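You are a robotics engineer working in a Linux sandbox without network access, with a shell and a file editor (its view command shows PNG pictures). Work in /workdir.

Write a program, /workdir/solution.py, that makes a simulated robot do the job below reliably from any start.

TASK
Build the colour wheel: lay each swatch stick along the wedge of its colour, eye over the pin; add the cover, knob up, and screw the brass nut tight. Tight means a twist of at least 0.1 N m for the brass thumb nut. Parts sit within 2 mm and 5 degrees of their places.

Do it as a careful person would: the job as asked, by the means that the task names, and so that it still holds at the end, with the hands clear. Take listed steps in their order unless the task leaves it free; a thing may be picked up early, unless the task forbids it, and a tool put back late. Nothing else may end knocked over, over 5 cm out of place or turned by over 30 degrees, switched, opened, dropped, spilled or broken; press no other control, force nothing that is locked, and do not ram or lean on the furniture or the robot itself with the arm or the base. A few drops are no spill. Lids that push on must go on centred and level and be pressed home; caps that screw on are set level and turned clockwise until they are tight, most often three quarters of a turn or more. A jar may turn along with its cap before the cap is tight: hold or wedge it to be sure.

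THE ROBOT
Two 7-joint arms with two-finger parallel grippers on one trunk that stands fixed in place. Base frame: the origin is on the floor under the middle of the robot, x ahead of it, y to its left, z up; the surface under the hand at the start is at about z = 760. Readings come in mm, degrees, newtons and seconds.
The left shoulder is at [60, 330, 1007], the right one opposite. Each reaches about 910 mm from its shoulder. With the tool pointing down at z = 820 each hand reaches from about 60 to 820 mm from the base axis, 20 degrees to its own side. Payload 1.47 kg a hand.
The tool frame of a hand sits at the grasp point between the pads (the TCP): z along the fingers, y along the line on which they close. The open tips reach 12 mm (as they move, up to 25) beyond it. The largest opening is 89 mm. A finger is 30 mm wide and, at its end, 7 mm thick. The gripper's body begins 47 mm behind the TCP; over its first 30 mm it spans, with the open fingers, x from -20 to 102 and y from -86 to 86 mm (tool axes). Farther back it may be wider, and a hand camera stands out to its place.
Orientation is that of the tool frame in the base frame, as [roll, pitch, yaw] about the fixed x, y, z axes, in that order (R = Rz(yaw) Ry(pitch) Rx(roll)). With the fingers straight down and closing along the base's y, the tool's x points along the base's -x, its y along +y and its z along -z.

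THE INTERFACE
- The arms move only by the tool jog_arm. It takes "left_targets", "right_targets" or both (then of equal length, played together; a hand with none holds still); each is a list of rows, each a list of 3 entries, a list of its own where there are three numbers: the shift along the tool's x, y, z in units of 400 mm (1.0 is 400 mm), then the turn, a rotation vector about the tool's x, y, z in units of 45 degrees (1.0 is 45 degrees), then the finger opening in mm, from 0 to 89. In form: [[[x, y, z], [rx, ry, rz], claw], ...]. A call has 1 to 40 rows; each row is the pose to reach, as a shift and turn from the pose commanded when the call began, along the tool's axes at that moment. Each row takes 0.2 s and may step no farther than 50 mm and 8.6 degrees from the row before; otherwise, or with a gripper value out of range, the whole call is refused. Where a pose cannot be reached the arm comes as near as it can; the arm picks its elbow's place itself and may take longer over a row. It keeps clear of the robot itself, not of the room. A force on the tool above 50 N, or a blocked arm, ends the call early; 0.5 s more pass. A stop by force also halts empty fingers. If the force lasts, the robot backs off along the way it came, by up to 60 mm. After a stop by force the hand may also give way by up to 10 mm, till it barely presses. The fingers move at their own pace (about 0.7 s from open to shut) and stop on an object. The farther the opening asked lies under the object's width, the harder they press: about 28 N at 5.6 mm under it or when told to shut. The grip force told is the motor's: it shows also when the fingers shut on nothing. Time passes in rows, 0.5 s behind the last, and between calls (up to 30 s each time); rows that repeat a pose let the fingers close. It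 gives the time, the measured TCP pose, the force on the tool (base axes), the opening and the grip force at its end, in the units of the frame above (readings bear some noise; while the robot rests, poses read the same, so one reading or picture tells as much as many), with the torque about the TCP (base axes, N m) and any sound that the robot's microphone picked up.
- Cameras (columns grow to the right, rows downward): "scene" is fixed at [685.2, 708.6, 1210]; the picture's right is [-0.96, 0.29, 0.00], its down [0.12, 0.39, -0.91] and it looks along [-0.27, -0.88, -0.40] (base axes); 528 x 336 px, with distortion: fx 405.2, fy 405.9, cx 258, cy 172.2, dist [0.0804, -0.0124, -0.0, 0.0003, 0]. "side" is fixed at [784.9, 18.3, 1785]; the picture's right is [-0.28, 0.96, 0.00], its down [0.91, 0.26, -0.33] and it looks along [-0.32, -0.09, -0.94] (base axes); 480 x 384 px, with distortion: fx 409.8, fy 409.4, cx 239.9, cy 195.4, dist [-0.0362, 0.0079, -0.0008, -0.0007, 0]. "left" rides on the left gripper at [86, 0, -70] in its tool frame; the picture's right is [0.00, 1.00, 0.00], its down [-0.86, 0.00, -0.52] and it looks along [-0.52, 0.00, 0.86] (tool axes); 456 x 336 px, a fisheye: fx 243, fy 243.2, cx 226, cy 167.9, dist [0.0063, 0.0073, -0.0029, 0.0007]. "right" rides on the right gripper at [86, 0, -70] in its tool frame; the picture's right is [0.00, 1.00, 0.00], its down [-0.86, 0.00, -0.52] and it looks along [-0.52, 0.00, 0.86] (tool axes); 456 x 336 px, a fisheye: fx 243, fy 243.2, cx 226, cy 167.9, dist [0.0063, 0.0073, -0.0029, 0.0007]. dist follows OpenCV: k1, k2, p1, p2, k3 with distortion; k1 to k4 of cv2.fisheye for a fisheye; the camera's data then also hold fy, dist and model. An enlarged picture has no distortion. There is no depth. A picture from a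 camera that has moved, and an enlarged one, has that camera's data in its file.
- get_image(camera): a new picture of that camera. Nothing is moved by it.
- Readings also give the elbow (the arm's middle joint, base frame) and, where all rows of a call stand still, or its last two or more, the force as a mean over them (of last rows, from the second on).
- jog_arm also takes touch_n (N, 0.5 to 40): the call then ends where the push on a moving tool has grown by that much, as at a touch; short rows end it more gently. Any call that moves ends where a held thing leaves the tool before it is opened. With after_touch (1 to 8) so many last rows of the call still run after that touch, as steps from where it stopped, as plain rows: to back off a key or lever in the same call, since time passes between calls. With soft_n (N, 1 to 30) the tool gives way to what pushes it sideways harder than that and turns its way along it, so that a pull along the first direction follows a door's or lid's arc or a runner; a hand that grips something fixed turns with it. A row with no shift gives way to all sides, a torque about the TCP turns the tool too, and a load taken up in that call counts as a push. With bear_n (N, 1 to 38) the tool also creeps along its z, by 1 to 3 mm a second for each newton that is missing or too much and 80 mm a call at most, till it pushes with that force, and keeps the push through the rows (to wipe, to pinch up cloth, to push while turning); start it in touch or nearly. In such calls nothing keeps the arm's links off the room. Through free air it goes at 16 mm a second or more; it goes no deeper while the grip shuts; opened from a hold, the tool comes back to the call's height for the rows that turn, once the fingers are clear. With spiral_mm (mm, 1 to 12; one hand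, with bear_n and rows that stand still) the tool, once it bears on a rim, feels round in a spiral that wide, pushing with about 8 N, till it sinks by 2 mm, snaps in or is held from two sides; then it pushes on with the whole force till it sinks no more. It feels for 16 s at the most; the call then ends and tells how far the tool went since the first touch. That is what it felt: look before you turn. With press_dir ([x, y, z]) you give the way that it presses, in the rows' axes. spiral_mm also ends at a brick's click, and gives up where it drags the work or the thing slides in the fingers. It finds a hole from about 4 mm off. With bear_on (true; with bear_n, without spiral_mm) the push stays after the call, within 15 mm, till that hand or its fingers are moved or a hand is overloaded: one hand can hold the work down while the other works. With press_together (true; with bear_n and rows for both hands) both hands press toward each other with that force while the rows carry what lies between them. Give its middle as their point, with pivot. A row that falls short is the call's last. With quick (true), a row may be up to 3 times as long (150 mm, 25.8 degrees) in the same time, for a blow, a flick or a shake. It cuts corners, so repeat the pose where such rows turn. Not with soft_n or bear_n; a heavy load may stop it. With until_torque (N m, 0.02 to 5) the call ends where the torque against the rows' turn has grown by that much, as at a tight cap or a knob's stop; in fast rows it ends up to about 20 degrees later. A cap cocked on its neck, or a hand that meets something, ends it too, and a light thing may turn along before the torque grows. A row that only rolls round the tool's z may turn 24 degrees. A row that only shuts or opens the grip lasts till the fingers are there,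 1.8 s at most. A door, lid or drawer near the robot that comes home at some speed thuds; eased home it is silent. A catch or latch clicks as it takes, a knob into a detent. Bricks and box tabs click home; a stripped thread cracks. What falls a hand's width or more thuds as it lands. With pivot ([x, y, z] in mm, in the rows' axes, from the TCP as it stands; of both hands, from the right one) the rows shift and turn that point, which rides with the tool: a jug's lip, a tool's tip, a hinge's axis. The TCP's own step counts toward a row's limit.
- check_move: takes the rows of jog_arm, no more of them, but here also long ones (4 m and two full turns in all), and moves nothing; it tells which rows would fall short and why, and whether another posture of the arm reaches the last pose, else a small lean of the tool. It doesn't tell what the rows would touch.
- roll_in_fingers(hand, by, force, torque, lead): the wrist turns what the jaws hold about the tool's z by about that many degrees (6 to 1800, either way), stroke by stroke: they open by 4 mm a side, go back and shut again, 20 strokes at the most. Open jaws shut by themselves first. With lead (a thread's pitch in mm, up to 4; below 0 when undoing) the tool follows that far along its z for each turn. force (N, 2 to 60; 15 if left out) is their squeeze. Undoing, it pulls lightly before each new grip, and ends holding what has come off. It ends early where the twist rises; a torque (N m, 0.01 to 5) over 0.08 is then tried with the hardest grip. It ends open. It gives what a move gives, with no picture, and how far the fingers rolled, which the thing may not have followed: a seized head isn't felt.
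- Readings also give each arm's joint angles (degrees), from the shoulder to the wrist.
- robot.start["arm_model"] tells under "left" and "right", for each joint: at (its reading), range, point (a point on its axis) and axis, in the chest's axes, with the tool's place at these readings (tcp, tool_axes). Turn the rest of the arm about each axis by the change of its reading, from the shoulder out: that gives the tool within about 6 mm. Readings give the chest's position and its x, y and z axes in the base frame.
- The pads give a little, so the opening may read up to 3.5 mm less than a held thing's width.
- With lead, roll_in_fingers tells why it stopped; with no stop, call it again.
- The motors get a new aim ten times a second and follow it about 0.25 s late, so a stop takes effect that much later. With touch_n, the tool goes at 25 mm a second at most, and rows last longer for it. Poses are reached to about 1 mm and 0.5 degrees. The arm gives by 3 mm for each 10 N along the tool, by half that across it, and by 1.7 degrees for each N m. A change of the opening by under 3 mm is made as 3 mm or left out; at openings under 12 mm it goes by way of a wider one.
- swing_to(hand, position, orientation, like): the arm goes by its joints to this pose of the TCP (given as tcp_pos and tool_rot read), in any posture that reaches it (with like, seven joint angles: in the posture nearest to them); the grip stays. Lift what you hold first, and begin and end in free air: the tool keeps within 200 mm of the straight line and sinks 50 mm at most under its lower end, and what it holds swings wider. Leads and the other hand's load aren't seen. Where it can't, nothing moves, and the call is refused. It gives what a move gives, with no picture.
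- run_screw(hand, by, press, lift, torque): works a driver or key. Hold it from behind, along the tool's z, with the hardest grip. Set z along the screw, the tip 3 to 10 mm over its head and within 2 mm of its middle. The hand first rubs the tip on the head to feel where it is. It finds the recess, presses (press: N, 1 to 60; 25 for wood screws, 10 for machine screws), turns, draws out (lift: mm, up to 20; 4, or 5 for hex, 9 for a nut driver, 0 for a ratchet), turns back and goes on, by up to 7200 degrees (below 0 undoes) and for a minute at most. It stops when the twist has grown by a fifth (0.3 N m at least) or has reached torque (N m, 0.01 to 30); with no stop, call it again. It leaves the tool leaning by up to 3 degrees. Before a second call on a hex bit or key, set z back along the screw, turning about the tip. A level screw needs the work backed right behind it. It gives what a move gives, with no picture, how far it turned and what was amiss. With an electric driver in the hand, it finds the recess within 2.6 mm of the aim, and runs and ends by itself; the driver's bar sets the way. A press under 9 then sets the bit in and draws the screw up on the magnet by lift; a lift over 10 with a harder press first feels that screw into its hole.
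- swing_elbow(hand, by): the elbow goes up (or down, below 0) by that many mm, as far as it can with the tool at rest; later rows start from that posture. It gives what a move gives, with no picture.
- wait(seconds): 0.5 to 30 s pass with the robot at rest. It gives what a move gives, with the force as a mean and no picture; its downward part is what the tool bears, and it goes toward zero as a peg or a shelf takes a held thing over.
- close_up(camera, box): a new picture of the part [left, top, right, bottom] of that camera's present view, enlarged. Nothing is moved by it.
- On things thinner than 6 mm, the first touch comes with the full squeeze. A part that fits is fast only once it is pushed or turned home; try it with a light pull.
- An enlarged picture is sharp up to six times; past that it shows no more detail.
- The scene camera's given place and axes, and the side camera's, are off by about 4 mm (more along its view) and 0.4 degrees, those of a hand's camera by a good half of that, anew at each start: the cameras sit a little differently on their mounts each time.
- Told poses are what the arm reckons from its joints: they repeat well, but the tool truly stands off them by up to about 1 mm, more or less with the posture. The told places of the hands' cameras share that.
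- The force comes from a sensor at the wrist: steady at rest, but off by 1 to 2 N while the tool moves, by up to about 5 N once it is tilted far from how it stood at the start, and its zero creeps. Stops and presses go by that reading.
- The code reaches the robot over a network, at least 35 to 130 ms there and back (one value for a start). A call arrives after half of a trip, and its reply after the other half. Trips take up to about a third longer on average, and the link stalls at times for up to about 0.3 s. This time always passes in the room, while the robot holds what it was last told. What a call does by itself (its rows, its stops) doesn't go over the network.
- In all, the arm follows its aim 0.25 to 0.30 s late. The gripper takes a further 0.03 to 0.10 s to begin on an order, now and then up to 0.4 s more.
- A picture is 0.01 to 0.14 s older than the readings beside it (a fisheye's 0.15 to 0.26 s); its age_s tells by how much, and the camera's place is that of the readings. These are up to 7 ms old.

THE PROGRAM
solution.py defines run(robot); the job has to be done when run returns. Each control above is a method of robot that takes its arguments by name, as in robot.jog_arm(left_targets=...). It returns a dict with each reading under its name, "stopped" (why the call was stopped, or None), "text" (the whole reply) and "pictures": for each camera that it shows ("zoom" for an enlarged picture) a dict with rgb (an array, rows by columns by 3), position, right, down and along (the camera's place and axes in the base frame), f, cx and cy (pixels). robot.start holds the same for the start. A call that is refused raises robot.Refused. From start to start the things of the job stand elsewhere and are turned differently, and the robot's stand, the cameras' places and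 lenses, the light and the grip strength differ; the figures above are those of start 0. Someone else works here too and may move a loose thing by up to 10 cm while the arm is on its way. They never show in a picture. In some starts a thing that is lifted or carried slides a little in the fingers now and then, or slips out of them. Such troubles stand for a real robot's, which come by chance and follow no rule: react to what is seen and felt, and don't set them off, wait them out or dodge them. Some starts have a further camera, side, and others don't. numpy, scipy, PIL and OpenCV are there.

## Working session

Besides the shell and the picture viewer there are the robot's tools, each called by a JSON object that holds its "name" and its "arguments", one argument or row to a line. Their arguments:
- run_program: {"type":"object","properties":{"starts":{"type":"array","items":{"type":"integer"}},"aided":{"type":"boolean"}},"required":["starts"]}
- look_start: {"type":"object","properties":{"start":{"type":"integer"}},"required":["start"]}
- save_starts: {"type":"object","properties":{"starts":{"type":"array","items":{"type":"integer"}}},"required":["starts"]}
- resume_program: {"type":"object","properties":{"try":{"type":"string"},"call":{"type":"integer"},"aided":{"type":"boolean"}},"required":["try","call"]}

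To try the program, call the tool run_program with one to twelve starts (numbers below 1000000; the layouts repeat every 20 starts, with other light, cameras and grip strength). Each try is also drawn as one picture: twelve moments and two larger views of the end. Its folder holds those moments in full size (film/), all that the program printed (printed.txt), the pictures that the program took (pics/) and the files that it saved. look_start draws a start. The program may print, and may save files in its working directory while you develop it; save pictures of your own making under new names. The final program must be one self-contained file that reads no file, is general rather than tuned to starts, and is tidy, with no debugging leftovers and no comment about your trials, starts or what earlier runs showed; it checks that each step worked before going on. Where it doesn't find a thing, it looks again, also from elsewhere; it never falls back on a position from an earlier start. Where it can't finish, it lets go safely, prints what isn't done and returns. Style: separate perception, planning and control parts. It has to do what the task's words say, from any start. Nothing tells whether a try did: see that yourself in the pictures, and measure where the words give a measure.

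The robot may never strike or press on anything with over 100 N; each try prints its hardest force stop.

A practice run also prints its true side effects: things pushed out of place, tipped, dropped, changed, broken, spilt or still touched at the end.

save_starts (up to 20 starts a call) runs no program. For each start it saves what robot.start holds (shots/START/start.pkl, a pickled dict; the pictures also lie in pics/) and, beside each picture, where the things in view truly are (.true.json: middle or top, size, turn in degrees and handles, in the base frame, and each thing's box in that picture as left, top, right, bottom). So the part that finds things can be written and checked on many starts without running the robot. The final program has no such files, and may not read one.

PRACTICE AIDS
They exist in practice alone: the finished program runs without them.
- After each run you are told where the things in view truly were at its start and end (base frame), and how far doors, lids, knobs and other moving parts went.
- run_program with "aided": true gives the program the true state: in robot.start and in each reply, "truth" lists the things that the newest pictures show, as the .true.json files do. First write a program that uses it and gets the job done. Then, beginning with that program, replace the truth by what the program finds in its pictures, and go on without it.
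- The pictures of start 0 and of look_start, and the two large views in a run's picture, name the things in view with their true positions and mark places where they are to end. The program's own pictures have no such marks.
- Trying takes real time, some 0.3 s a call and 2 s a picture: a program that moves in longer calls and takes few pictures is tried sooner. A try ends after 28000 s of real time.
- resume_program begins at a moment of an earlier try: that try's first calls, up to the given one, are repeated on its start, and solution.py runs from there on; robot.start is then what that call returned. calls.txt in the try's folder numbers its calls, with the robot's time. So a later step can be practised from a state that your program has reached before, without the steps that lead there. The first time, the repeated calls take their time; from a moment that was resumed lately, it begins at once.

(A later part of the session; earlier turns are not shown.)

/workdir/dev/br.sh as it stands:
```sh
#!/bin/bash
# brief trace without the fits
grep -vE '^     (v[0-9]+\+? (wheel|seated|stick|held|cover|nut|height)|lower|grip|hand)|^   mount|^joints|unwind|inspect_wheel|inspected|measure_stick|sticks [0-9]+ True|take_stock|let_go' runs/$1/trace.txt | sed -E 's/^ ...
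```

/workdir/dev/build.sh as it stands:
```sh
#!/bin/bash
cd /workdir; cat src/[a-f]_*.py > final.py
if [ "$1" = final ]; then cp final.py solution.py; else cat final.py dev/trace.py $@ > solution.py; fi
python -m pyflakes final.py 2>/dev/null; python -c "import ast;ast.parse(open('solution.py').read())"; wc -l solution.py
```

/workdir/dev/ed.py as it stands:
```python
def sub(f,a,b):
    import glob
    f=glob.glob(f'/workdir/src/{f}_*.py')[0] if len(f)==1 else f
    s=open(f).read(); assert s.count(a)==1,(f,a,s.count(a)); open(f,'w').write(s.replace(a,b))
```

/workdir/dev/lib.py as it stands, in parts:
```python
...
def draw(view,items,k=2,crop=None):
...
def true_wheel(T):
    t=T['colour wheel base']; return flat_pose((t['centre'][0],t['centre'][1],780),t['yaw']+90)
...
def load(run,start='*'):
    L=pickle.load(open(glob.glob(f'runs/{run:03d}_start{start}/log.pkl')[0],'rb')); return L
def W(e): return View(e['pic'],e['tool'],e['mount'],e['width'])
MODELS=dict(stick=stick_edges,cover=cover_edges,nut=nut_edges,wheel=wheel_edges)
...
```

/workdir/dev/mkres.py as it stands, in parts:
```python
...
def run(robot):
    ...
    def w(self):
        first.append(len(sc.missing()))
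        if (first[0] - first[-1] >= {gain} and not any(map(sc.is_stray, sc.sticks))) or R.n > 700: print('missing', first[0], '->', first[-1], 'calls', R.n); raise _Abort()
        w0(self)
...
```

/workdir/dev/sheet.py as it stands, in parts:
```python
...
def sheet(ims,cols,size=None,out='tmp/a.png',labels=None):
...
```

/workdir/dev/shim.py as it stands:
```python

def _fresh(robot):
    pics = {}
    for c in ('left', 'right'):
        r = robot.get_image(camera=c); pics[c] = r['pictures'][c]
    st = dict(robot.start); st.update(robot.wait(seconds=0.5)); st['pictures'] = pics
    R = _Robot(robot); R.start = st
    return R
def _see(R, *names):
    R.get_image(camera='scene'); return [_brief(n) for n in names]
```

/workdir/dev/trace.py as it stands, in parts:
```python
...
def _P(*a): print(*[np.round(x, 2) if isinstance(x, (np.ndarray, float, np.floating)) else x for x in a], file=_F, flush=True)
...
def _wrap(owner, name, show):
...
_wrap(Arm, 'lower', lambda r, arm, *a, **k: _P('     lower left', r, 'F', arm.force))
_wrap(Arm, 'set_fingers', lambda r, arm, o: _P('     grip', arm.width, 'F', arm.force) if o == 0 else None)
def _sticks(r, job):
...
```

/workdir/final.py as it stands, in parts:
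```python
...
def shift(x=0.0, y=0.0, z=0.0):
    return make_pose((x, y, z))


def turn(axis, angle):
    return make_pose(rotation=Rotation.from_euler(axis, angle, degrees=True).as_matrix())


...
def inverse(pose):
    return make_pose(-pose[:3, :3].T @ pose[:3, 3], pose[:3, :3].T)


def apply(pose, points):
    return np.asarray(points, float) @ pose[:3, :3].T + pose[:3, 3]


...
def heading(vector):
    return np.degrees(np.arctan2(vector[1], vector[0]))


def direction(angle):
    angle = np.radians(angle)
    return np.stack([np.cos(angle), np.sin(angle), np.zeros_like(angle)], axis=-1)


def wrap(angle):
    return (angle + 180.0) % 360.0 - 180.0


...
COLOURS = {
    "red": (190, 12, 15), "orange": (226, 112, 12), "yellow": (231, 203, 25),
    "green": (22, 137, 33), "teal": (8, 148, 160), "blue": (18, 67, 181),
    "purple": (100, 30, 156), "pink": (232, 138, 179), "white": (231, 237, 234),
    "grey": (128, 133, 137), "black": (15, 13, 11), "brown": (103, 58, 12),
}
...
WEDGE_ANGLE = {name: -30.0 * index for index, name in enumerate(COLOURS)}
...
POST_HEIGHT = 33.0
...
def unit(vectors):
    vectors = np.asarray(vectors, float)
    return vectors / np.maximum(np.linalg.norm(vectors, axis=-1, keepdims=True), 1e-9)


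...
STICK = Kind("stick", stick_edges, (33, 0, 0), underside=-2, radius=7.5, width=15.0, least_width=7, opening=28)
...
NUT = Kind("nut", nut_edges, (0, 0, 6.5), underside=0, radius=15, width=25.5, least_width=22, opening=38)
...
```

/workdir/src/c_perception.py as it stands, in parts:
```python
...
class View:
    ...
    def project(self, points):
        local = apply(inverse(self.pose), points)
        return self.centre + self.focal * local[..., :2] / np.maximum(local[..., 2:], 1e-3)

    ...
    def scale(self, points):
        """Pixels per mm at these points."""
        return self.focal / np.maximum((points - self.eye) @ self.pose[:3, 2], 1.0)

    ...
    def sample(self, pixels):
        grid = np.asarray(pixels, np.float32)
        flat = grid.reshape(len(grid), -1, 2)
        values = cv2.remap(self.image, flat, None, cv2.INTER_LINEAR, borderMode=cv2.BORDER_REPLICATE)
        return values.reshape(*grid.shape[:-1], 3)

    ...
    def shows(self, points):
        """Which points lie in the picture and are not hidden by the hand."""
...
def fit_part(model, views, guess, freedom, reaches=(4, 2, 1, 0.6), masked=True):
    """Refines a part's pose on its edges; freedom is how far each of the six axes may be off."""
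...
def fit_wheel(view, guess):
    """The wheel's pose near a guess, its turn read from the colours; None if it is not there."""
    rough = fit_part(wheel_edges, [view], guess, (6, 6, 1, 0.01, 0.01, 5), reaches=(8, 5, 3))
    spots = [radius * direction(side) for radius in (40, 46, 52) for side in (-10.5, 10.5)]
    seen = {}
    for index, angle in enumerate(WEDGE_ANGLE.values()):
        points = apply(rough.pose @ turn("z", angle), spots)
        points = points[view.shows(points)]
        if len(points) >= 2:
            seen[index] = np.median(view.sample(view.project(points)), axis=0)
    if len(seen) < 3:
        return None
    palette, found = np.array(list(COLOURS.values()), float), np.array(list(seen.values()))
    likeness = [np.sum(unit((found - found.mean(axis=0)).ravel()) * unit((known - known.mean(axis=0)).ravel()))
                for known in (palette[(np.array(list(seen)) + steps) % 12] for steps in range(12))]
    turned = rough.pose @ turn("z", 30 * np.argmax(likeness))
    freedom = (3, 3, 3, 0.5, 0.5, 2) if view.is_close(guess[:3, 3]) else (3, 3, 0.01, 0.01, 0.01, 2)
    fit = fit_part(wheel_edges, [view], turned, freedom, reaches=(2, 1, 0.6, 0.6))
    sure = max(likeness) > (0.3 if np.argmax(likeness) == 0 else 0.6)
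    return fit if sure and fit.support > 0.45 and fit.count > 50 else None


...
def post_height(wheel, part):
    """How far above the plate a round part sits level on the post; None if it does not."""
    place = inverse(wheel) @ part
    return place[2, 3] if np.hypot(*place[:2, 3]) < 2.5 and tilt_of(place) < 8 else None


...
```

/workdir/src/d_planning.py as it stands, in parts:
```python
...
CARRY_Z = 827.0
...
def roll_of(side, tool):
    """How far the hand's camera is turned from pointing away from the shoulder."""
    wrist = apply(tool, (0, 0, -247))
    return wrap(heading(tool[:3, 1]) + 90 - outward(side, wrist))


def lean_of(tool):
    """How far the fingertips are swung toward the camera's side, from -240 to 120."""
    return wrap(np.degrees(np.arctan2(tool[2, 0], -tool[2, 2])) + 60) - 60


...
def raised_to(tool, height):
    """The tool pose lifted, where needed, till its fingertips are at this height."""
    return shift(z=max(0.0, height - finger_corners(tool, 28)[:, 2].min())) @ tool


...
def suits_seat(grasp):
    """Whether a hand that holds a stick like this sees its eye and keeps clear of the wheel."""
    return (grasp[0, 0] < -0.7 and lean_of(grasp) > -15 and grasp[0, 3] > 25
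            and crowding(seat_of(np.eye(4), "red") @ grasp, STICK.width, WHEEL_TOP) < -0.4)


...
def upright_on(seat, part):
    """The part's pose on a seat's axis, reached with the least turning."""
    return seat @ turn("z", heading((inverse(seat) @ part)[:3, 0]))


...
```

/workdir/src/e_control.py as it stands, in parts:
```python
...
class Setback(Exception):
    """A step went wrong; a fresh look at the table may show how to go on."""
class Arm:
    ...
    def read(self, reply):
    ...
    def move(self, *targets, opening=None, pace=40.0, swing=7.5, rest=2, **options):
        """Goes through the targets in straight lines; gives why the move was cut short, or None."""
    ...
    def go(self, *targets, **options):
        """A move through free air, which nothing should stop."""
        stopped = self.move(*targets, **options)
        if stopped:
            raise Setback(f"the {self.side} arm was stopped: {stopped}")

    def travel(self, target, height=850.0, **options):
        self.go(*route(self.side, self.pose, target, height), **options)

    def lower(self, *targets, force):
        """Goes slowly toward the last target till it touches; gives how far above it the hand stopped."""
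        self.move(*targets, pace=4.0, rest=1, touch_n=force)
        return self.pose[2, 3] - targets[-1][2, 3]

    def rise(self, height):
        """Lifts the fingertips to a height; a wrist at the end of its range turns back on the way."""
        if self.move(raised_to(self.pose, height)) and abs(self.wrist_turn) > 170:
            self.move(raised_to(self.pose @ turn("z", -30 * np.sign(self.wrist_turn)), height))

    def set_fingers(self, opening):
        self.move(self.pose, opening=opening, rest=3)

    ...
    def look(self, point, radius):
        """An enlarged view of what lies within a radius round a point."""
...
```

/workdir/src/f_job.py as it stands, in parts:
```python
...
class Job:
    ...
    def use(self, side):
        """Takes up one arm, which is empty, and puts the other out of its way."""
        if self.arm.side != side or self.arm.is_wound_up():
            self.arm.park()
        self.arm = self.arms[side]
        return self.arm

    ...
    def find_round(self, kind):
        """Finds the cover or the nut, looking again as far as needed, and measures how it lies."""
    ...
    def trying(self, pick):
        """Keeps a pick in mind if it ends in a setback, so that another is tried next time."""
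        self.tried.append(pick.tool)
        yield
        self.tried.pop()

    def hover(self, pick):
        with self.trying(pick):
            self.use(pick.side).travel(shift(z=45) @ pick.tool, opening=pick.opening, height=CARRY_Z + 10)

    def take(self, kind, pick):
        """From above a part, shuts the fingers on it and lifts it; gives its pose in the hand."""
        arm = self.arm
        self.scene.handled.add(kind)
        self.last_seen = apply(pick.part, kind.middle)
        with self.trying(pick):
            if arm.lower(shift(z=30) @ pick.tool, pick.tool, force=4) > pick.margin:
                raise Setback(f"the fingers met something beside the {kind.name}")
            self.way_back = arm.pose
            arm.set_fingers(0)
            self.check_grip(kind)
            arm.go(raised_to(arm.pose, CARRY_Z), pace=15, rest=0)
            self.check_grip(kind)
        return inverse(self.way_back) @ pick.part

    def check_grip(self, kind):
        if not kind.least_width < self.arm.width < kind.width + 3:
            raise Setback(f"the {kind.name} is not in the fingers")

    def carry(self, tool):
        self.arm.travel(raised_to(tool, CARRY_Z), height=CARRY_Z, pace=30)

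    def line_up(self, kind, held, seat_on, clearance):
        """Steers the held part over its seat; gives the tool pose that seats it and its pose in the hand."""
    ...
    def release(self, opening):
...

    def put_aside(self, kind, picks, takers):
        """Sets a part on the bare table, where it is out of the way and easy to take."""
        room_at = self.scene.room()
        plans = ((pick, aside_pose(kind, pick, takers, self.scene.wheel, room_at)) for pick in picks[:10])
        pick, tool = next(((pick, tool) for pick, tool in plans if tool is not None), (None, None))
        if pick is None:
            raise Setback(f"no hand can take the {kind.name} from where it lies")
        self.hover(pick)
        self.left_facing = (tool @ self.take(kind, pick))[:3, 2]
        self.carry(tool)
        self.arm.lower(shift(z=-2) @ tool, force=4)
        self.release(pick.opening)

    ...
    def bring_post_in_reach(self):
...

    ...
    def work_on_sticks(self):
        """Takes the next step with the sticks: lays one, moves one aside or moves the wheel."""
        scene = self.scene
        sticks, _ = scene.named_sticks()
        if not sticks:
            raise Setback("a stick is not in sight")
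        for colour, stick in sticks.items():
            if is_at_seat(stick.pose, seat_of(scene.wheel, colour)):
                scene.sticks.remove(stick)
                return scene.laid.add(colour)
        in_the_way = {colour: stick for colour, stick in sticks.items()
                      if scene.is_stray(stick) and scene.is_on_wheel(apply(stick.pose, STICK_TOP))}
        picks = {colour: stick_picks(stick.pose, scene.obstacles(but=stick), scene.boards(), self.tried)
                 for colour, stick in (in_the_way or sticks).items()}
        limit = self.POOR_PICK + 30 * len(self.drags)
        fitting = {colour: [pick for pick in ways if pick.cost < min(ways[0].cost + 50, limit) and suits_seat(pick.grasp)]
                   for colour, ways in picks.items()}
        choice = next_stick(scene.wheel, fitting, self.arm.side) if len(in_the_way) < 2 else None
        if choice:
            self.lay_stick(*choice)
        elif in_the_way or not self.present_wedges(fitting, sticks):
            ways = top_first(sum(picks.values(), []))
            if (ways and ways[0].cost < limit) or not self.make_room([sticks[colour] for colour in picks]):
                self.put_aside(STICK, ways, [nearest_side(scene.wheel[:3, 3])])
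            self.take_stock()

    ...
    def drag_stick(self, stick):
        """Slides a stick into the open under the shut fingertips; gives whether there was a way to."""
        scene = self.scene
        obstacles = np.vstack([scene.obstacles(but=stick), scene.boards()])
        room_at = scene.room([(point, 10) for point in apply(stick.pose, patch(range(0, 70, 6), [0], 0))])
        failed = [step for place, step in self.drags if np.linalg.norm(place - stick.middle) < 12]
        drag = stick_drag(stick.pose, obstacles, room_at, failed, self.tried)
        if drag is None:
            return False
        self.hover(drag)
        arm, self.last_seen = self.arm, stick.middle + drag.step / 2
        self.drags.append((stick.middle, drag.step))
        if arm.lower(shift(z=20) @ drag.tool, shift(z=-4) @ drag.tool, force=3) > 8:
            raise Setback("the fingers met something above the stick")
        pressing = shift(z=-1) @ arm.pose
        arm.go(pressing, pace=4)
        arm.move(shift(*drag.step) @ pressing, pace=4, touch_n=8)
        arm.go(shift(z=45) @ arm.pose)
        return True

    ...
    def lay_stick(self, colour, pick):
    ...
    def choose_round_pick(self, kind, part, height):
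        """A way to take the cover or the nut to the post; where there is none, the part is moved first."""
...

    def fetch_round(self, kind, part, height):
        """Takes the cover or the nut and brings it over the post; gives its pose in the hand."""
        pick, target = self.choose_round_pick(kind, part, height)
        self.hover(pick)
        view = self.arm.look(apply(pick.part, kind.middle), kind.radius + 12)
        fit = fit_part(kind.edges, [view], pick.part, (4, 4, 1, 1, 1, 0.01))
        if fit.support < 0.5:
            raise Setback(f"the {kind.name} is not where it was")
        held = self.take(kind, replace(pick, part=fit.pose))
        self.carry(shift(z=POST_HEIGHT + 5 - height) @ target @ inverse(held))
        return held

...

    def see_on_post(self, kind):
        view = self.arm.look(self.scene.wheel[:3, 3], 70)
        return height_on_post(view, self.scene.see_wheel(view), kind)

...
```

```bash
cd /workdir; python - <<'E'
exec(open('dev/ed.py').read())
sub('f','''        pressing = shift(z=-1) @ arm.pose
        arm.go(pressing, pace=4)
        arm.move(shift(*drag.step) @ pressing, pace=4, touch_n=8)
''','''        arm.rub(drag.step, force=4)
''')
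sub('e','''    def rise(self, height):''','''    def rub(self, step, force):
        """Goes by a level step, bearing down on what the fingertips touch, unless they run into something."""
        end = shift(*step) @ self.pose
        self.move(self.pose, self.pose, self.pose, end, pace=2.0, bear_n=force, touch_n=3 * force,
                  press_dir=(-self.pose[2, :3]).tolist())

    def rise(self, height):''')
sub('dev/trace.py',"_wrap(Arm, 'set_fingers'","_wrap(Arm, 'rub', lambda r, arm, *a, **k: _P('   rubbed to', arm.fingertips, 'F', arm.force))\n_wrap(Arm, 'set_fingers'")
E
sed -i 's/if (first\[0\] - first\[-1\] >= {gain} and not any(map(sc.is_stray, sc.sticks))) or R.n > 700/if first[0] - first[-1] >= {gain} or R.n > 500/' dev/mkres.py; python dev/mkres.py 21 55 424 2
```

```text
2305 solution.py
```

{"name": "resume_program", "arguments": {
  "try": "021_start55",
  "call": 424,
  "aided": true
}}

```text
start 55: the program ran to its end; ended at 2113 s after 402 calls; force stops 0; side effects: none; picture: runs/028_start55/film.png
truly, at the start (base frame, mm): colour wheel base middle [532.0, -89.0, 787.0], turned -99.0 degrees; red swatch stick middle [486.0, -393.0, 778.0], turned 176.0 degrees; orange swatch stick middle [482.0, 200.0, 778.0], turned -179.0 degrees; yellow swatch stick middle [494.0, -273.0, 778.0], turned 176.0 degrees; green swatch stick middle [483.0, 120.0, 778.0], turned -179.0 degrees; teal swatch stick middle [481.0, -473.0, 778.0], turned 176.0 degrees; blue swatch stick middle [481.0, 280.0, 778.0], turned -179.0 degrees; purple swatch stick middle [489.0, -353.0, 778.0], turned 176.0 degrees; pink swatch stick middle [484.0, 80.0, 778.0], turned -179.0 degrees; white swatch stick middle [482.0, 240.0, 778.0],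 turned -179.0 degrees; grey swatch stick middle [484.0, -433.0, 778.0], turned 176.0 degrees; black swatch stick middle [483.0, 160.0, 778.0], turned -179.0 degrees; brown swatch stick middle [491.0, -313.0, 778.0], turned 176.0 degrees; round hub cover middle [590.0, 64.0, 777.0], turned -83.0 degrees; brass thumb nut middle [612.0, -304.0, 772.0], turned -24.0 degrees; left colour wheel parts board middle [512.0, 181.0, 768.0], turned -89.0 degrees
truly, at the end (base frame, mm): colour wheel base middle [531.0, -91.0, 787.0], turned 95.0 degrees; red swatch stick middle [470.0, -155.0, 775.0], turned -139.0 degrees; orange swatch stick middle [482.0, 200.0, 778.0], turned -179.0 degrees; yellow swatch stick middle [494.0, -273.0, 778.0], turned 176.0 degrees; green swatch stick middle [527.0, -33.0, 782.0], turned 95.0 degrees; teal swatch stick middle [556.0, -39.0, 782.0], turned 64.0 degrees; blue swatch stick middle [578.0, -59.0, 782.0], turned 35.0 degrees; purple swatch stick middle [589.0, -86.0, 782.0], turned 5.0 degrees; pink swatch stick middle [583.0, -115.0, 782.0], turned -25.0 degrees; white swatch stick middle [564.0, -138.0, 782.0], turned -55.0 degrees; grey swatch stick middle [484.0, -433.0, 778.0], turned 176.0 degrees; black swatch stick middle [483.0, 160.0, 778.0], turned -179.0 degrees; brown swatch stick middle [640.0, -203.0, 762.0], turned -167.0 degrees; round hub cover middle [590.0, 64.0, 777.0], turned -83.0 degrees; brass thumb nut middle [612.0, -304.0, 772.0], turned -24.0 degrees; right colour wheel parts board middle [517.0, -375.0, 768.0], turned -94.0 degrees
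Setback: the stick has shifted too far in the fingers.
Setback: the stick has shifted too far in the fingers.
Setback: the stick has shifted too far in the fingers.
Setback: the stick has shifted too far in the fingers.
Setback: the red stick does not go over its pin.
['the red stick is not laid', 'the orange stick is not laid', 'the yellow stick is not laid', 'the grey stick is not laid', 'the black stick is not laid', 'the brown stick is not laid', 'the cover is not on', 'the nut is not tight']
```

```bash
cd /workdir; dev/br.sh 028_start55 200 1 45;  python dev/mkres.py 21 53 132 2
```

```text
   truth odd {'base': ([534.0, -90.0, 787.0], 94.0, 0), 'red': ([470.0, -145.0, 775.0], -158.0, 157), 'green': ([529.0, -33.0, 782.0], 94.0, 180), 'brown': ([460.0, -132.0, 775.0], -160.0, 159), 
#44 make_room 
   drag ('right', array([35., -0.,  7.]), 0, array([-35.,   0.,   0.]), 1)
   rubbed to [ 422.08 -134.44  766.7 ] F [-0.2 -0.1  0.4]
   truth odd {'base': ([534.0, -90.0, 787.0], 94.0, 0), 'red': ([470.0, -145.0, 775.0], -158.0, 157), 'green': ([529.0, -33.0, 782.0], 94.0, 180), 'brown': ([455.0, -136.0, 775.0], -157.0, 159), 
#82 make_room 
   drag ('right', array([35., -0.,  7.]), 0, array([ 30., -52.,   0.]), 0)
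   rubbed to [ 495.57 -197.62  759.6 ] F [-2.7  1.6  6. ]
   truth odd {'base': ([534.0, -90.0, 787.0], 94.0, 0), 'red': ([473.0, -151.0, 775.0], -143.0, 159), 'green': ([529.0, -33.0, 782.0], 94.0, 180), 'brown': ([455.0, -136.0, 775.0], -157.0, 159), 
#120 put_aside stick 72 ['right']
#123 take stick right lean 11/30 facing -1.0 open 15 cost 194 tip [20.9 -0.   0.5]
   truth odd {'base': ([534.0, -90.0, 787.0], 94.0, 0), 'red': ([473.0, -151.0, 775.0], -143.0, 159), 'green': ([529.0, -33.0, 782.0], 94.0, 180), 'brown': ([640.0, -203.0, 762.0], -167.0, 180), 
#158 lay_stick red right cost 144
#165 take stick right lean -11/10 facing -1.0 open 28 cost 144 tip [60.6  0.  -5.6]
   SETBACK the stick has shifted too far in the fingers ['w', 'work_on_sticks', 'lay_stick', 'line_up']
 -2.140e+01]
   truth odd {'base': ([534.0, -90.0, 787.0], 94.0, 0), 'red': ([472.0, -153.0, 775.0], -144.0, 160), 'green': ([529.0, -33.0, 782.0], 94.0, 180), 'brown': ([640.0, -203.0, 762.0], -167.0, 180), 
#213 lay_stick red right cost 144
#220 take stick right lean -10/10 facing -1.0 open 28 cost 144 tip [60.6  0.  -5.3]
   SETBACK the stick has shifted too far in the fingers ['w', 'work_on_sticks', 'lay_stick', 'line_up']
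   truth odd {'base': ([534.0, -90.0, 787.0], 94.0, 0), 'red': ([472.0, -154.0, 775.0], -144.0, 160), 'green': ([529.0, -33.0, 782.0], 94.0, 180), 'brown': ([640.0, -203.0, 762.0], -167.0, 180), 
#262 lay_stick red right cost 139
#269 take stick right lean -15/5 facing -1.0 open 28 cost 139 tip [66.2 -0.  -4.4]
   SETBACK the stick has shifted too far in the fingers ['w', 'work_on_sticks', 'lay_stick', 'line_up']
   truth odd {'base': ([534.0, -90.0, 787.0], 94.0, 0), 'red': ([472.0, -154.0, 775.0], -143.0, 160), 'green': ([529.0, -33.0, 782.0], 94.0, 180), 'brown': ([640.0, -203.0, 762.0], -167.0, 180), 
#309 lay_stick red right cost 139
#316 take stick right lean -15/5 facing -1.0 open 28 cost 139 tip [66.2 -0.  -4.4]
   SETBACK the stick has shifted too far in the fingers ['w', 'work_on_sticks', 'lay_stick', 'line_up']
   truth odd {'base': ([534.0, -90.0, 787.0], 94.0, 0), 'red': ([473.0, -154.0, 775.0], -141.0, 160), 'green': ([529.0, -33.0, 782.0], 94.0, 180), 'brown': ([640.0, -203.0, 762.0], -167.0, 180), 
#356 lay_stick red right cost 144
#363 take stick right lean -10/10 facing -1.0 open 28 cost 144 tip [60.5  0.  -5. ]
   SETBACK the red stick does not go over its pin ['lay_sticks', 'w', 'work_on_sticks', 'lay_stick']
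END real 719.55 cpu 340.93
2305 solution.py
```

{"name": "resume_program", "arguments": {
  "try": "021_start53",
  "call": 132,
  "aided": true
}}

```text
start 53: the program ran to its end; ended at 757 s after 173 calls; force stops 0; side effects: none; picture: runs/029_start53/film.png
truly, at the start (base frame, mm): colour wheel base middle [582.0, -13.0, 787.0], turned -67.0 degrees; red swatch stick middle [565.0, -311.0, 778.0], turned 177.0 degrees; orange swatch stick middle [568.0, 314.0, 778.0], turned 167.0 degrees; yellow swatch stick middle [572.0, -191.0, 778.0], turned 177.0 degrees; green swatch stick middle [550.0, 236.0, 778.0], turned 167.0 degrees; teal swatch stick middle [560.0, -391.0, 778.0], turned 177.0 degrees; blue swatch stick middle [586.0, 392.0, 778.0], turned 167.0 degrees; purple swatch stick middle [567.0, -271.0, 778.0], turned 177.0 degrees; pink swatch stick middle [541.0, 197.0, 778.0], turned 167.0 degrees; white swatch stick middle [577.0, 353.0, 778.0], turned 167.0 degrees; grey swatch stick middle [563.0, -351.0, 778.0], turned 177.0 degrees; black swatch stick middle [559.0, 275.0, 778.0], turned 167.0 degrees; brown swatch stick middle [570.0, -231.0, 778.0], turned 177.0 degrees; round hub cover middle [658.0, 152.0, 776.0], turned 163.0 degrees; brass thumb nut middle [681.0, -267.0, 774.0], turned -90.0 degrees; right colour wheel parts board middle [595.0, -293.0, 768.0], turned -93.0 degrees
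truly, at the end (base frame, mm): colour wheel base middle [602.0, -48.0, 787.0], turned -67.0 degrees; red swatch stick middle [565.0, -311.0, 778.0], turned 177.0 degrees; orange swatch stick middle [568.0, 314.0, 778.0], turned 167.0 degrees; yellow swatch stick middle [572.0, -191.0, 778.0], turned 177.0 degrees; green swatch stick middle [550.0, 236.0, 778.0], turned 167.0 degrees; teal swatch stick middle [596.0, -105.0, 782.0], turned -97.0 degrees; blue swatch stick middle [586.0, 392.0, 778.0], turned 167.0 degrees; purple swatch stick middle [550.0, -71.0, 782.0], turned -157.0 degrees; pink swatch stick middle [545.0, -41.0, 782.0], turned 173.0 degrees; white swatch stick middle [577.0, 353.0, 778.0], turned 167.0 degrees; grey swatch stick middle [563.0, -351.0, 778.0], turned 177.0 degrees; black swatch stick middle [559.0, 275.0, 778.0], turned 167.0 degrees; brown swatch stick middle [570.0, -231.0, 778.0], turned 177.0 degrees; round hub cover middle [658.0, 152.0, 776.0], turned 163.0 degrees; brass thumb nut middle [681.0, -267.0, 774.0], turned -90.0 degrees; right colour wheel parts board middle [595.0, -293.0, 768.0], turned -93.0 degrees
missing 11 -> 9 calls 170
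```

```bash
cd /workdir; dev/br.sh 029_start53 200 1 45
```

```text
   truth odd {'base': ([602.0, -48.0, 787.0], -67.0, 0), 'pink': ([552.0, -49.0, 785.0], -140.0, 19), 
#32 make_room 
   drag ('right', array([38.,  0.,  2.]), 0, array([-52.,  30.,   0.]), 1)
   rubbed to [497.48 -23.9  759.6 ] F [-0.4 -1.9  5.8]
   truth odd {'base': ([602.0, -48.0, 787.0], -67.0, 0), 'purple': ([550.0, -71.0, 783.0], -156.0, 3), 'pink': ([552.0, -49.0, 784.0], -140.0, 24), 
#58 make_room 
   drag ('right', array([38.,  0.,  2.]), 0, array([-30., -52.,   0.]), 1)
   rubbed to [ 518.35 -105.97  767.7 ] F [0.4 0.1 0.2]
   truth odd {'base': ([602.0, -48.0, 787.0], -67.0, 0), 'purple': ([531.0, -79.0, 777.0], -157.0, 24), 
#88 put_aside stick 69 ['right']
#89 take stick right lean -10/15 facing -1.0 open 24 cost 169 tip [-12.1   0.   -4.2]
   truth odd {'base': ([602.0, -48.0, 787.0], -67.0, 0), 'purple': ([534.0, 96.0, 762.0], -139.0, 0), 
#122 lay_stick pink right cost 134
#127 take stick right lean -1/-0 facing -1.0 open 28 cost 134 tip [66.   0.  -4.2]
#139 lay_stick teal right cost 0
#141 take stick right lean 15/15 facing -1.0 open 28 cost 0 tip [55.6  0.  -1.7]
#153 lay_stick purple right cost 139
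#158 take stick right lean 0/0 facing -1.0 open 28 cost 139 tip [60.  -0.  -4.3]
END real 246.83 cpu 101.24
```

```bash
cd /workdir; awk '/^#165 take/,/SETBACK/' runs/028_start55/trace.txt | cut -c1-150; awk '/^#363 take/,/SETBACK/' runs/028_start55/trace.txt | grep -v wheel | cut -c1-150; cat > dev/t28.py <<'E'
exec(open('dev/lib.py').read())
L=load(28,55)
idx=[i for i,e in enumerate(L) if 165<e['call']<176 and any(k=='stick' for k,p in e['fits'])][:3]
for i in idx:
    p=[p for k,p in L[i]['fits'] if k=='stick'][0]; print(i,apply(p,STICK.middle),p[2,:3],L[i]['truth']['red swatch stick']['centre'],L[i]['truth']['red swatch stick']['tilt'],lean_of(L[i]['tool']),roll_of('right',L[i]['tool']))
sheet([draw(W(L[i]),[(MODELS[k],p) for k,p in L[i]['fits'] if k=='stick'],k=1) for i in idx],3,400)
E
python dev/t28.py
```

```text
#165 take stick right lean -11/10 facing -1.0 open 28 cost 144 tip [60.6  0.  -5.6]
     lower left 2.77 F [-0.4 -0.4  1.3]
     grip 14.8 F [-0.3 -0.4  1. ]
     v46 wheel sup 0.92 145 [533.62 -90.21 779.62] yaw -175.99 tilt 0.05
     v46 held sup 0.64 106 d [-0.94  0.2   0.33  0.1  -2.95 -0.15]
     v47 wheel sup 0.96 124 [533.71 -90.08 779.65] yaw -175.93 tilt 0.06
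     v47 held sup 0.78 106 d [ 1.54  0.17  0.53 -0.29  1.49 -0.32]
     v48 wheel sup 0.95 121 [533.69 -90.25 779.8 ] yaw -175.99 tilt 0.12
     v48 held sup 0.79 106 d [-0.01 -0.05  0.06 -0.24  0.05  0.03]
     lower left 7.02 F [ 0.1 -0.1  1.3]
     v49 wheel sup 0.94 104 [533.54 -90.2  779.37] yaw 4.0 tilt 0.14
     v49 seated red False
     v50 wheel sup 0.96 126 [533.62 -90.2  779.65] yaw -175.98 tilt 0.12
     v50 held sup 0.79 106 d [ 0.17  0.14  0.68 -0.31  0.69 -0.15]
     v51 wheel sup 0.95 105 [533.5  -90.29 779.74] yaw 4.02 tilt 0.15
     v51 held sup 0.79 106 d [-0.33 -0.06  0.47 -0.22  0.28  0.1 ]
   SETBACK the stick has shifted too far in the fingers ['w', 'work_on_sticks', 'lay_stick', 'line_up']
#363 take stick right lean -10/10 facing -1.0 open 28 cost 144 tip [60.5  0.  -5. ]
     lower left 2.25 F [-0.4 -0.3  1.2]
     grip 14.8 F [-0.2 -0.5  1.1]
     v111 held sup 0.78 106 d [-1.28 -0.36  1.49 -0.42  0.67  0.93]
     v112 held sup 0.77 106 d [-0.39 -0.01  0.64 -0.42  0.36 -0.09]
     lower left 1.36 F [2.3 0.9 2.2]
     v113 seated red False
     v114 held sup 0.79 106 d [ 0.15 -0.24 -3.18 -0.2  -3.14  0.17]
     v115 held sup 0.81 106 d [ 0.08  0.05 -0.11 -0.27 -0.1  -0.07]
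     lower left 1.5 F [-0.7 -0.4  3.7]
     v116 seated red False
     v117 held sup 0.78 106 d [-0.09  0.25  0.46 -0.3   0.31 -0.22]
     v118 held sup 0.79 106 d [-0.08 -0.01  0.18 -0.24  0.13  0.02]
     lower left 1.45 F [-0.4 -0.2  1. ]
     v119 seated red False
     v120 held sup 0.77 106 d [ 0.39  0.37  1.54 -0.32  1.63 -0.43]
     v121 held sup 0.78 106 d [-0.36 -0.05  0.56 -0.09  0.32 -0.03]
     v122 held sup 0.78 106 d [-0.18 -0.01  0.26 -0.13  0.17  0.  ]
     lower left 0.27 F [2.3 0.8 1.9]
     v123 seated red False
   SETBACK the red stick does not go over its pin ['lay_sticks', 'w', 'work_on_sticks', 'lay_stick']
46 [478.07 -94.4  836.06] [0.05 0.01 1.  ] [474.0, -95.0, 834.0] 175 -11.0027629217999 -24.912092345806627
47 [475.02 -93.96 791.33] [-0.03 -0.01  1.  ] [473.0, -94.0, 790.0] 177 -8.000769785781216 -25.53208287995045
48 [476.97 -94.66 792.33] [-0.   -0.01  1.  ] [475.0, -95.0, 791.0] 177 -9.401701693703501 -24.910965193231448
```

View /workdir/tmp/a.png

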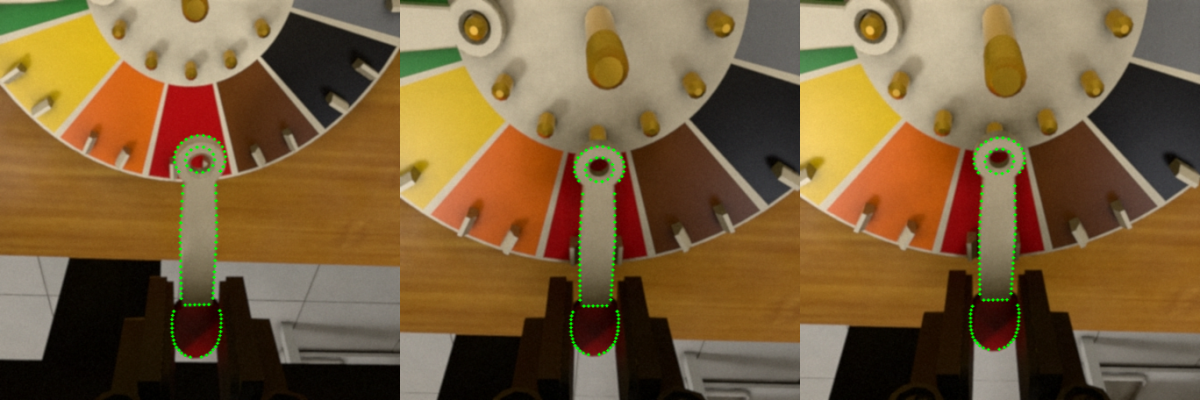

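```bash
cd /workdir; cat > dev/t31.py <<'E'
exec(open('dev/lib.py').read())
def like(view,pose):
    spots = [radius * direction(side) for radius in (40, 46, 52) for side in (-10.5, 10.5)]
    seen = {}
    for index, angle in enumerate(WEDGE_ANGLE.values()):
        points = apply(pose @ turn("z", angle), spots); points = points[view.shows(points)]
        if len(points) >= 2: seen[index] = np.median(view.sample(view.project(points)), axis=0)
    palette, found = np.array(list(COLOURS.values()), float), np.array(list(seen.values()))
    return seen,np.array([np.sum(unit((found - found.mean(axis=0)).ravel()) * unit((known - known.mean(axis=0)).ravel())) for known in (palette[(np.array(list(seen)) + steps) % 12] for steps in range(12))])
if __name__=='__main__':
  L=load(28,55)
  for i in (48,49,51):
    w=L[48]['fits'][0][1]; s,l=like(W(L[i]),w); print(i,{list(COLOURS)[k]:v.round().astype(int).tolist() for k,v in s.items()},l)
  rows=[]
  for f in sorted(glob.glob('runs/020_*/log.pkl')+glob.glob('runs/02[3-9]_*/log.pkl')):
    for i,e in enumerate(pickle.load(open(f,'rb'))):
        w=[p for k,p in e['fits'] if k=='wheel']
        if w and 'colour wheel base' in e['truth'] and W(e).scale(w[0][:3,3])>1.4:
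            w=w[0]; st=round(wrap(heading(true_wheel(e['truth'])[:3,0])-heading(w[:3,0]))/30); s,l=like(W(e),w@turn('z',30*st))
            rows.append((l[0],l[1:].max(),len(s),st))
  R=np.array(rows); print(len(R),'flipped',(R[:,3]!=0).sum())
  for n in sorted(set(R[:,2])): r=R[R[:,2]==n]; print(int(n),len(r),'own',np.percentile(r[:,0],[0,5,50]),'margin',np.percentile(r[:,0]-r[:,1],[0,1,5,50]))
E
python dev/t31.py
```

```text
48 {'red': [118, 5, 6], 'orange': [198, 96, 30], 'yellow': [231, 194, 72], 'black': [37, 36, 38], 'brown': [81, 46, 24]} [ 0.94  0.09 -0.36 -0.53 -0.47  0.51  0.93  0.41 -0.59 -0.62 -0.21  0.48]
49 {'red': [111, 4, 6], 'orange': [180, 85, 20], 'yellow': [210, 174, 62], 'black': [41, 39, 42], 'brown': [75, 44, 24]} [ 0.93  0.07 -0.39 -0.56 -0.48  0.5   0.93  0.39 -0.6  -0.59 -0.17  0.51]
51 {'red': [117, 5, 5], 'orange': [196, 92, 23], 'yellow': [227, 191, 68], 'black': [38, 37, 41], 'brown': [82, 48, 27]} [ 0.93  0.08 -0.37 -0.55 -0.49  0.51  0.93  0.39 -0.59 -0.59 -0.19  0.49]
867 flipped 9
5 70 own [0.89 0.92 0.96] margin [-0.04 -0.03 -0.01  0.26]
6 55 own [0.93 0.94 0.98] margin [0.21 0.21 0.24 0.4 ]
7 356 own [0.92 0.96 0.98] margin [0.3  0.33 0.36 0.45]
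8 3 own [0.93 0.94 0.98] margin [0.45 0.45 0.45 0.46]
9 114 own [0.96 0.96 0.99] margin [0.31 0.31 0.32 0.45]
10 15 own [0.78 0.79 0.88] margin [0.26 0.27 0.3  0.37]
11 7 own [0.72 0.74 0.81] margin [0.3  0.3  0.3  0.37]
12 247 own [0.56 0.77 0.98] margin [0.12 0.18 0.35 0.46]
```

```bash
cd /workdir; sed -i 's/found - found.mean(axis=0)/found - found.mean()/; s/known - known.mean(axis=0)/known - known.mean()/' dev/t31.py; python dev/t31.py | cut -c1-110 | tail -9
```

```text
867 flipped 9
5 70 own [0.89 0.93 0.97] margin [0.23 0.24 0.28 0.34]
6 55 own [0.93 0.95 0.98] margin [0.25 0.27 0.32 0.4 ]
7 356 own [0.92 0.95 0.98] margin [0.26 0.28 0.31 0.43]
8 3 own [0.93 0.94 0.98] margin [0.43 0.43 0.44 0.47]
9 114 own [0.96 0.96 0.99] margin [0.3  0.3  0.31 0.43]
10 15 own [0.78 0.79 0.89] margin [0.25 0.25 0.28 0.36]
11 7 own [0.71 0.73 0.81] margin [0.29 0.3  0.3  0.32]
12 247 own [0.57 0.77 0.98] margin [0.11 0.18 0.33 0.45]
```

```bash
cd /workdir; python - <<'E'
exec(open('dev/ed.py').read())
sub('c','''    likeness = [np.sum(unit((found - found.mean(axis=0)).ravel()) * unit((known - known.mean(axis=0)).ravel()))
''','''    likeness = [unit((found - found.mean()).ravel()) @ unit((known - known.mean()).ravel())
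''')
sub('d','lean_of(grasp) > -15','lean_of(grasp) > -6')
sub('f','''        with self.trying(pick):
            self.use(pick.side).travel(''','''        self.use(pick.side).travel(''')
sub('f','''        with self.trying(pick):
            if arm.lower(shift(z=30) @ pick.tool, pick.tool, force=4) > pick.margin:
                raise Setback(f"the fingers met something beside the {kind.name}")
            self.way_back = arm.pose
            arm.set_fingers(0)
            self.check_grip(kind)
            arm.go(raised_to(arm.pose, CARRY_Z), pace=15, rest=0)
            self.check_grip(kind)
''','''        if arm.lower(shift(z=30) @ pick.tool, pick.tool, force=4) > pick.margin:
            raise Setback(f"the fingers met something beside the {kind.name}")
        self.way_back = arm.pose
        arm.set_fingers(0)
        self.check_grip(kind)
        arm.go(raised_to(arm.pose, CARRY_Z), pace=15, rest=0)
        self.check_grip(kind)
''')
sub('f','''        self.hover(pick)
        self.left_facing = (tool @ self.take(kind, pick))[:3, 2]
        self.carry(tool)
''','''        with self.trying(pick):
            self.hover(pick)
            self.left_facing = (tool @ self.take(kind, pick))[:3, 2]
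            self.carry(tool)
''')
sub('f','''        if choice:
            self.lay_stick(*choice)
''','''        if choice:
            with self.trying(choice[1]):
                self.lay_stick(*choice)
''')
sub('f','''        self.hover(drag)
        arm, self.last_seen = self.arm, stick.middle + drag.step / 2
        self.drags.append((stick.middle, drag.step))
        if arm.lower(shift(z=20) @ drag.tool, shift(z=-4) @ drag.tool, force=3) > 8:
            raise Setback("the fingers met something above the stick")
        arm.rub(drag.step, force=4)
        arm.go(shift(z=45) @ arm.pose)
        return True
''','''        self.last_seen = stick.middle + drag.step / 2
        self.drags.append((stick.middle, drag.step))
        with self.trying(drag):
            self.hover(drag)
            if self.arm.lower(shift(z=20) @ drag.tool, shift(z=-4) @ drag.tool, force=3) > 8:
                raise Setback("the fingers met something above the stick")
        self.arm.rub(drag.step, force=4)
        self.arm.rise(CARRY_Z + 10)
        return True
''')
s=open('src/f_job.py').read()
i=s.index('    def fetch_round('); j=s.index('    def see_on_post(')
s=s[:i]+'''    def fetch_round(self, kind, pick, target):
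        """Takes the cover or the nut and carries it to a target pose; gives its pose in the hand."""
        self.hover(pick)
        view = self.arm.look(apply(pick.part, kind.middle), kind.radius + 12)
        fit = fit_part(kind.edges, [view], pick.part, (4, 4, 1, 1, 1, 0.01))
        if fit.support < 0.5:
            raise Setback(f"the {kind.name} is not where it was")
        held = self.take(kind, replace(pick, part=fit.pose))
        self.carry(target @ inverse(held))
        return held

    def set_on_post(self, kind, height, clearance, forces, short):
        """Lowers the cover or the nut onto the post; gives the height at which it is then seen, if level."""
        self.bring_post_in_reach()
        part = self.find_round(kind)
        if kind is NUT and post_height(self.scene.wheel, part) is not None:
            return post_height(self.scene.wheel, part)
        pick, target = self.choose_round_pick(kind, part, height)
        with self.trying(pick):
            held = self.fetch_round(kind, pick, shift(z=POST_HEIGHT + 5 - height) @ target)
            for force in forces:
                seated, held = self.line_up(
                    kind, held, lambda wheel, part: upright_on(wheel @ shift(z=height), part), clearance)
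                if self.arm.lower(shift(z=clearance - 1) @ seated, shift(z=-1) @ seated, force=force) < short:
                    self.release(kind.opening)
                    return self.see_on_post(kind)
                self.arm.go(shift(z=clearance + 1) @ seated, pace=10)
            raise Setback(f"the {kind.name} does not go on the post")

'''+s[j:]
open('src/f_job.py','w').write(s)
E
sed -n 918,1010p runs/021_start47/trace.txt | grep -E 'take nut|hand |truth odd' | cut -c1-100,200-420 | head -5; python - <<'E'
exec(open('/workdir/dev/lib.py').read())
L=load(21,47)
for e in L:
    if 1340<e['call']<1365: print(e['call'],e['truth']['brass thumb nut']['centre'],e['truth']['brass thumb nut']['tilt'],e['truth']['brass thumb nut']['yaw'])
E
```

```text
     hand right [591.83 -49.54 873.53] [27.  38.8  0.2 71.9  1.4 79.1 -7.9]
   truth odd {'base': ([595.0, -48.0, 787.0], -69.0, 0), 'red': ([649.0, -27.0, 782.0], 21.0, 180), : ([539.0, -39.0, 782.0], 171.0, 180), 'cover': ([596.0, -48.0, 793.0], 126.0, 0), 'nut': ([597.0, -105.0, 790.0], -163.0, 163)}
   truth odd {'base': ([595.0, -48.0, 787.0], -69.0, 0), 'red': ([649.0, -27.0, 782.0], 21.0, 180), : ([539.0, -39.0, 782.0], 171.0, 180), 'cover': ([596.0, -48.0, 793.0], 126.0, 0), 'nut': ([597.0, -105.0, 790.0], -163.0, 163)}
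#1349 take nut right lean -110/53 facing -0.3 open 38 cost 363 tip [-4.8  0.8 -3.4]
   truth odd {'base': ([596.0, -48.0, 787.0], -69.0, 0), 'red': ([649.0, -27.0, 782.0], 21.0, 180), : ([539.0, -39.0, 782.0], 171.0, 180), 'cover': ([595.0, -48.0, 793.0], 126.0, 0), 'nut': ([515.0, -160.0, 773.0], -166.0, 90)}
1342 [597.0, -105.0, 790.0] 163 -163.0
1344 [597.0, -105.0, 790.0] 163 -163.0
1346 [597.0, -105.0, 790.0] 163 -163.0
1348 [597.0, -105.0, 790.0] 163 -163.0
1358 [515.0, -160.0, 773.0] 90 -166.0
1360 [515.0, -160.0, 773.0] 90 -166.0
1363 [515.0, -160.0, 773.0] 90 -166.0
```

```bash
cd /workdir; python dev/mkres.py 21 47 1300 2
```

```text
2307 solution.py
```

{"name": "resume_program", "arguments": {
  "try": "021_start47",
  "call": 1300,
  "aided": true
}}

```text
start 47: the program ran to its end; ended at 4055 s after 466 calls; force stops 0; side effects: none; picture: runs/030_start47/film.png
truly, at the start (base frame, mm): colour wheel base middle [580.0, -66.0, 787.0], turned -69.0 degrees; red swatch stick middle [572.0, -347.0, 778.0], turned -174.0 degrees; orange swatch stick middle [571.0, 229.0, 778.0], turned -172.0 degrees; yellow swatch stick middle [559.0, -228.0, 778.0], turned -174.0 degrees; green swatch stick middle [582.0, 149.0, 778.0], turned -172.0 degrees; teal swatch stick middle [581.0, -427.0, 778.0], turned -174.0 degrees; blue swatch stick middle [560.0, 308.0, 778.0], turned -172.0 degrees; purple swatch stick middle [568.0, -308.0, 778.0], turned -174.0 degrees; pink swatch stick middle [587.0, 110.0, 778.0], turned -172.0 degrees; white swatch stick middle [566.0, 268.0, 778.0], turned -172.0 degrees; grey swatch stick middle [576.0, -387.0, 778.0], turned -174.0 degrees; black swatch stick middle [576.0, 189.0, 778.0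], turned -172.0 degrees; brown swatch stick middle [563.0, -268.0, 778.0], turned -174.0 degrees; round hub cover middle [688.0, 129.0, 777.0], turned 146.0 degrees; brass thumb nut middle [664.0, -212.0, 774.0], turned -134.0 degrees; left colour wheel parts board middle [603.0, 213.0, 768.0], turned -82.0 degrees
truly, at the end (base frame, mm): colour wheel base middle [596.0, -48.0, 787.0], turned -68.0 degrees; red swatch stick middle [649.0, -28.0, 782.0], turned 22.0 degrees; orange swatch stick middle [652.0, -57.0, 782.0], turned -9.0 degrees; yellow swatch stick middle [640.0, -84.0, 782.0], turned -38.0 degrees; green swatch stick middle [616.0, -101.0, 782.0], turned -69.0 degrees; teal swatch stick middle [587.0, -105.0, 782.0], turned -99.0 degrees; blue swatch stick middle [560.0, -93.0, 782.0], turned -129.0 degrees; purple swatch stick middle [542.0, -69.0, 782.0], turned -159.0 degrees; pink swatch stick middle [539.0, -40.0, 782.0], turned 172.0 degrees; white swatch stick middle [551.0, -13.0, 782.0], turned 142.0 degrees; grey swatch stick middle [575.0, 5.0, 782.0], turned 112.0 degrees; black swatch stick middle [604.0, 8.0, 782.0], turned 81.0 degrees; brown swatch stick middle [631.0, -4.0, 782.0], turned 51.0 degrees; round hub cover middle [596.0, -48.0, 793.0], turned 125.0 degrees; brass thumb nut middle [596.0, -48.0, 809.0], turned -171.0 degrees; right colour wheel parts board middle [599.0, -324.0, 768.0], turned -84.0 degrees
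truly, parts that move: right table drawer slides from 0 (shut) to 300 (open) mm: 0 at the start, 0 to 0 on the way, 0 at the end; sanding bit turns from 0 (shut) to 360 (open) degrees: -0 at the start, -0 to -0 on the way, -0 at the end; electric nail file switch turns from -12 (shut) to 12 (open) degrees: -12 at the start, -12 to -12 on the way, -12 at the end; clean-up brush bristles turns from -65 (shut) to 65 (open) degrees: 0.2 at the start, 0.2 to 0.2 on the way, 0.2 at the end
Setback: the nut is not in sight.
Setback: the nut is not in sight.
Setback: the nut is not in sight.
[]
```

```bash
cd /workdir; sed -E "s/truth odd.*('nut'.*)/truth \1/" runs/030_start47/trace.txt | grep -E 'truth|take |put_aside|SETBACK|nut (sup|NONE)|twist|search|Error' | cut -c1-160 | head -50
```

```text
   truth 'nut': ([597.0, -105.0, 790.0], -163.0, 163)}
     v7 nut sup 0.85 108 [ 599.2  -104.97  797.57] yaw 59.94 tilt 162.29
     v7+ nut sup 0.81 216 [ 598.96 -104.6   795.76] yaw 59.52 tilt 162.74
#32 put_aside nut 64 ['right', 'left']
#33 take nut right lean -110/53 facing -0.3 open 38 cost 363 tip [-4.8  0.8 -3.4]
   truth 'nut': ([708.0, -161.0, 773.0], -172.0, 90)}
     v16 nut NONE
     v17 nut NONE
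     v18 nut NONE
     v19 nut NONE
     v20 nut sup 0.67 48 [785.2  522.32 785.67] yaw -179.98 tilt 87.83
     v20 nut NONE
   truth 'nut': ([708.0, -161.0, 773.0], -172.0, 90)}
     v29 nut NONE
     v30 nut NONE
     v31 nut NONE
     v32 nut NONE
     v33 nut NONE
#100 search_further 
     v47 nut NONE
     v48 nut NONE
     v49 nut NONE
     v50 nut NONE
     v51 nut NONE
   SETBACK the nut is not in sight ['add_nut', 'set_on_post', 'choose_round_pick', 'find_round']
   truth 'nut': ([708.0, -161.0, 773.0], -172.0, 90)}
     v59 nut NONE
     v60 nut NONE
     v61 nut NONE
     v62 nut NONE
     v63 nut NONE
   truth 'nut': ([708.0, -161.0, 773.0], -172.0, 90)}
     v71 nut NONE
     v72 nut NONE
     v73 nut NONE
     v74 nut NONE
     v75 nut NONE
#205 search_further 
     v89 nut NONE
     v90 nut NONE
     v91 nut NONE
     v92 nut NONE
     v93 nut NONE
   SETBACK the nut is not in sight ['_run_code', 'add_nut', 'set_on_post', 'find_round']
   truth 'nut': ([708.0, -161.0, 773.0], -172.0, 90)}
     v101 nut NONE
     v102 nut NONE
     v103 nut NONE
     v104 nut NONE
     v105 nut NONE
```

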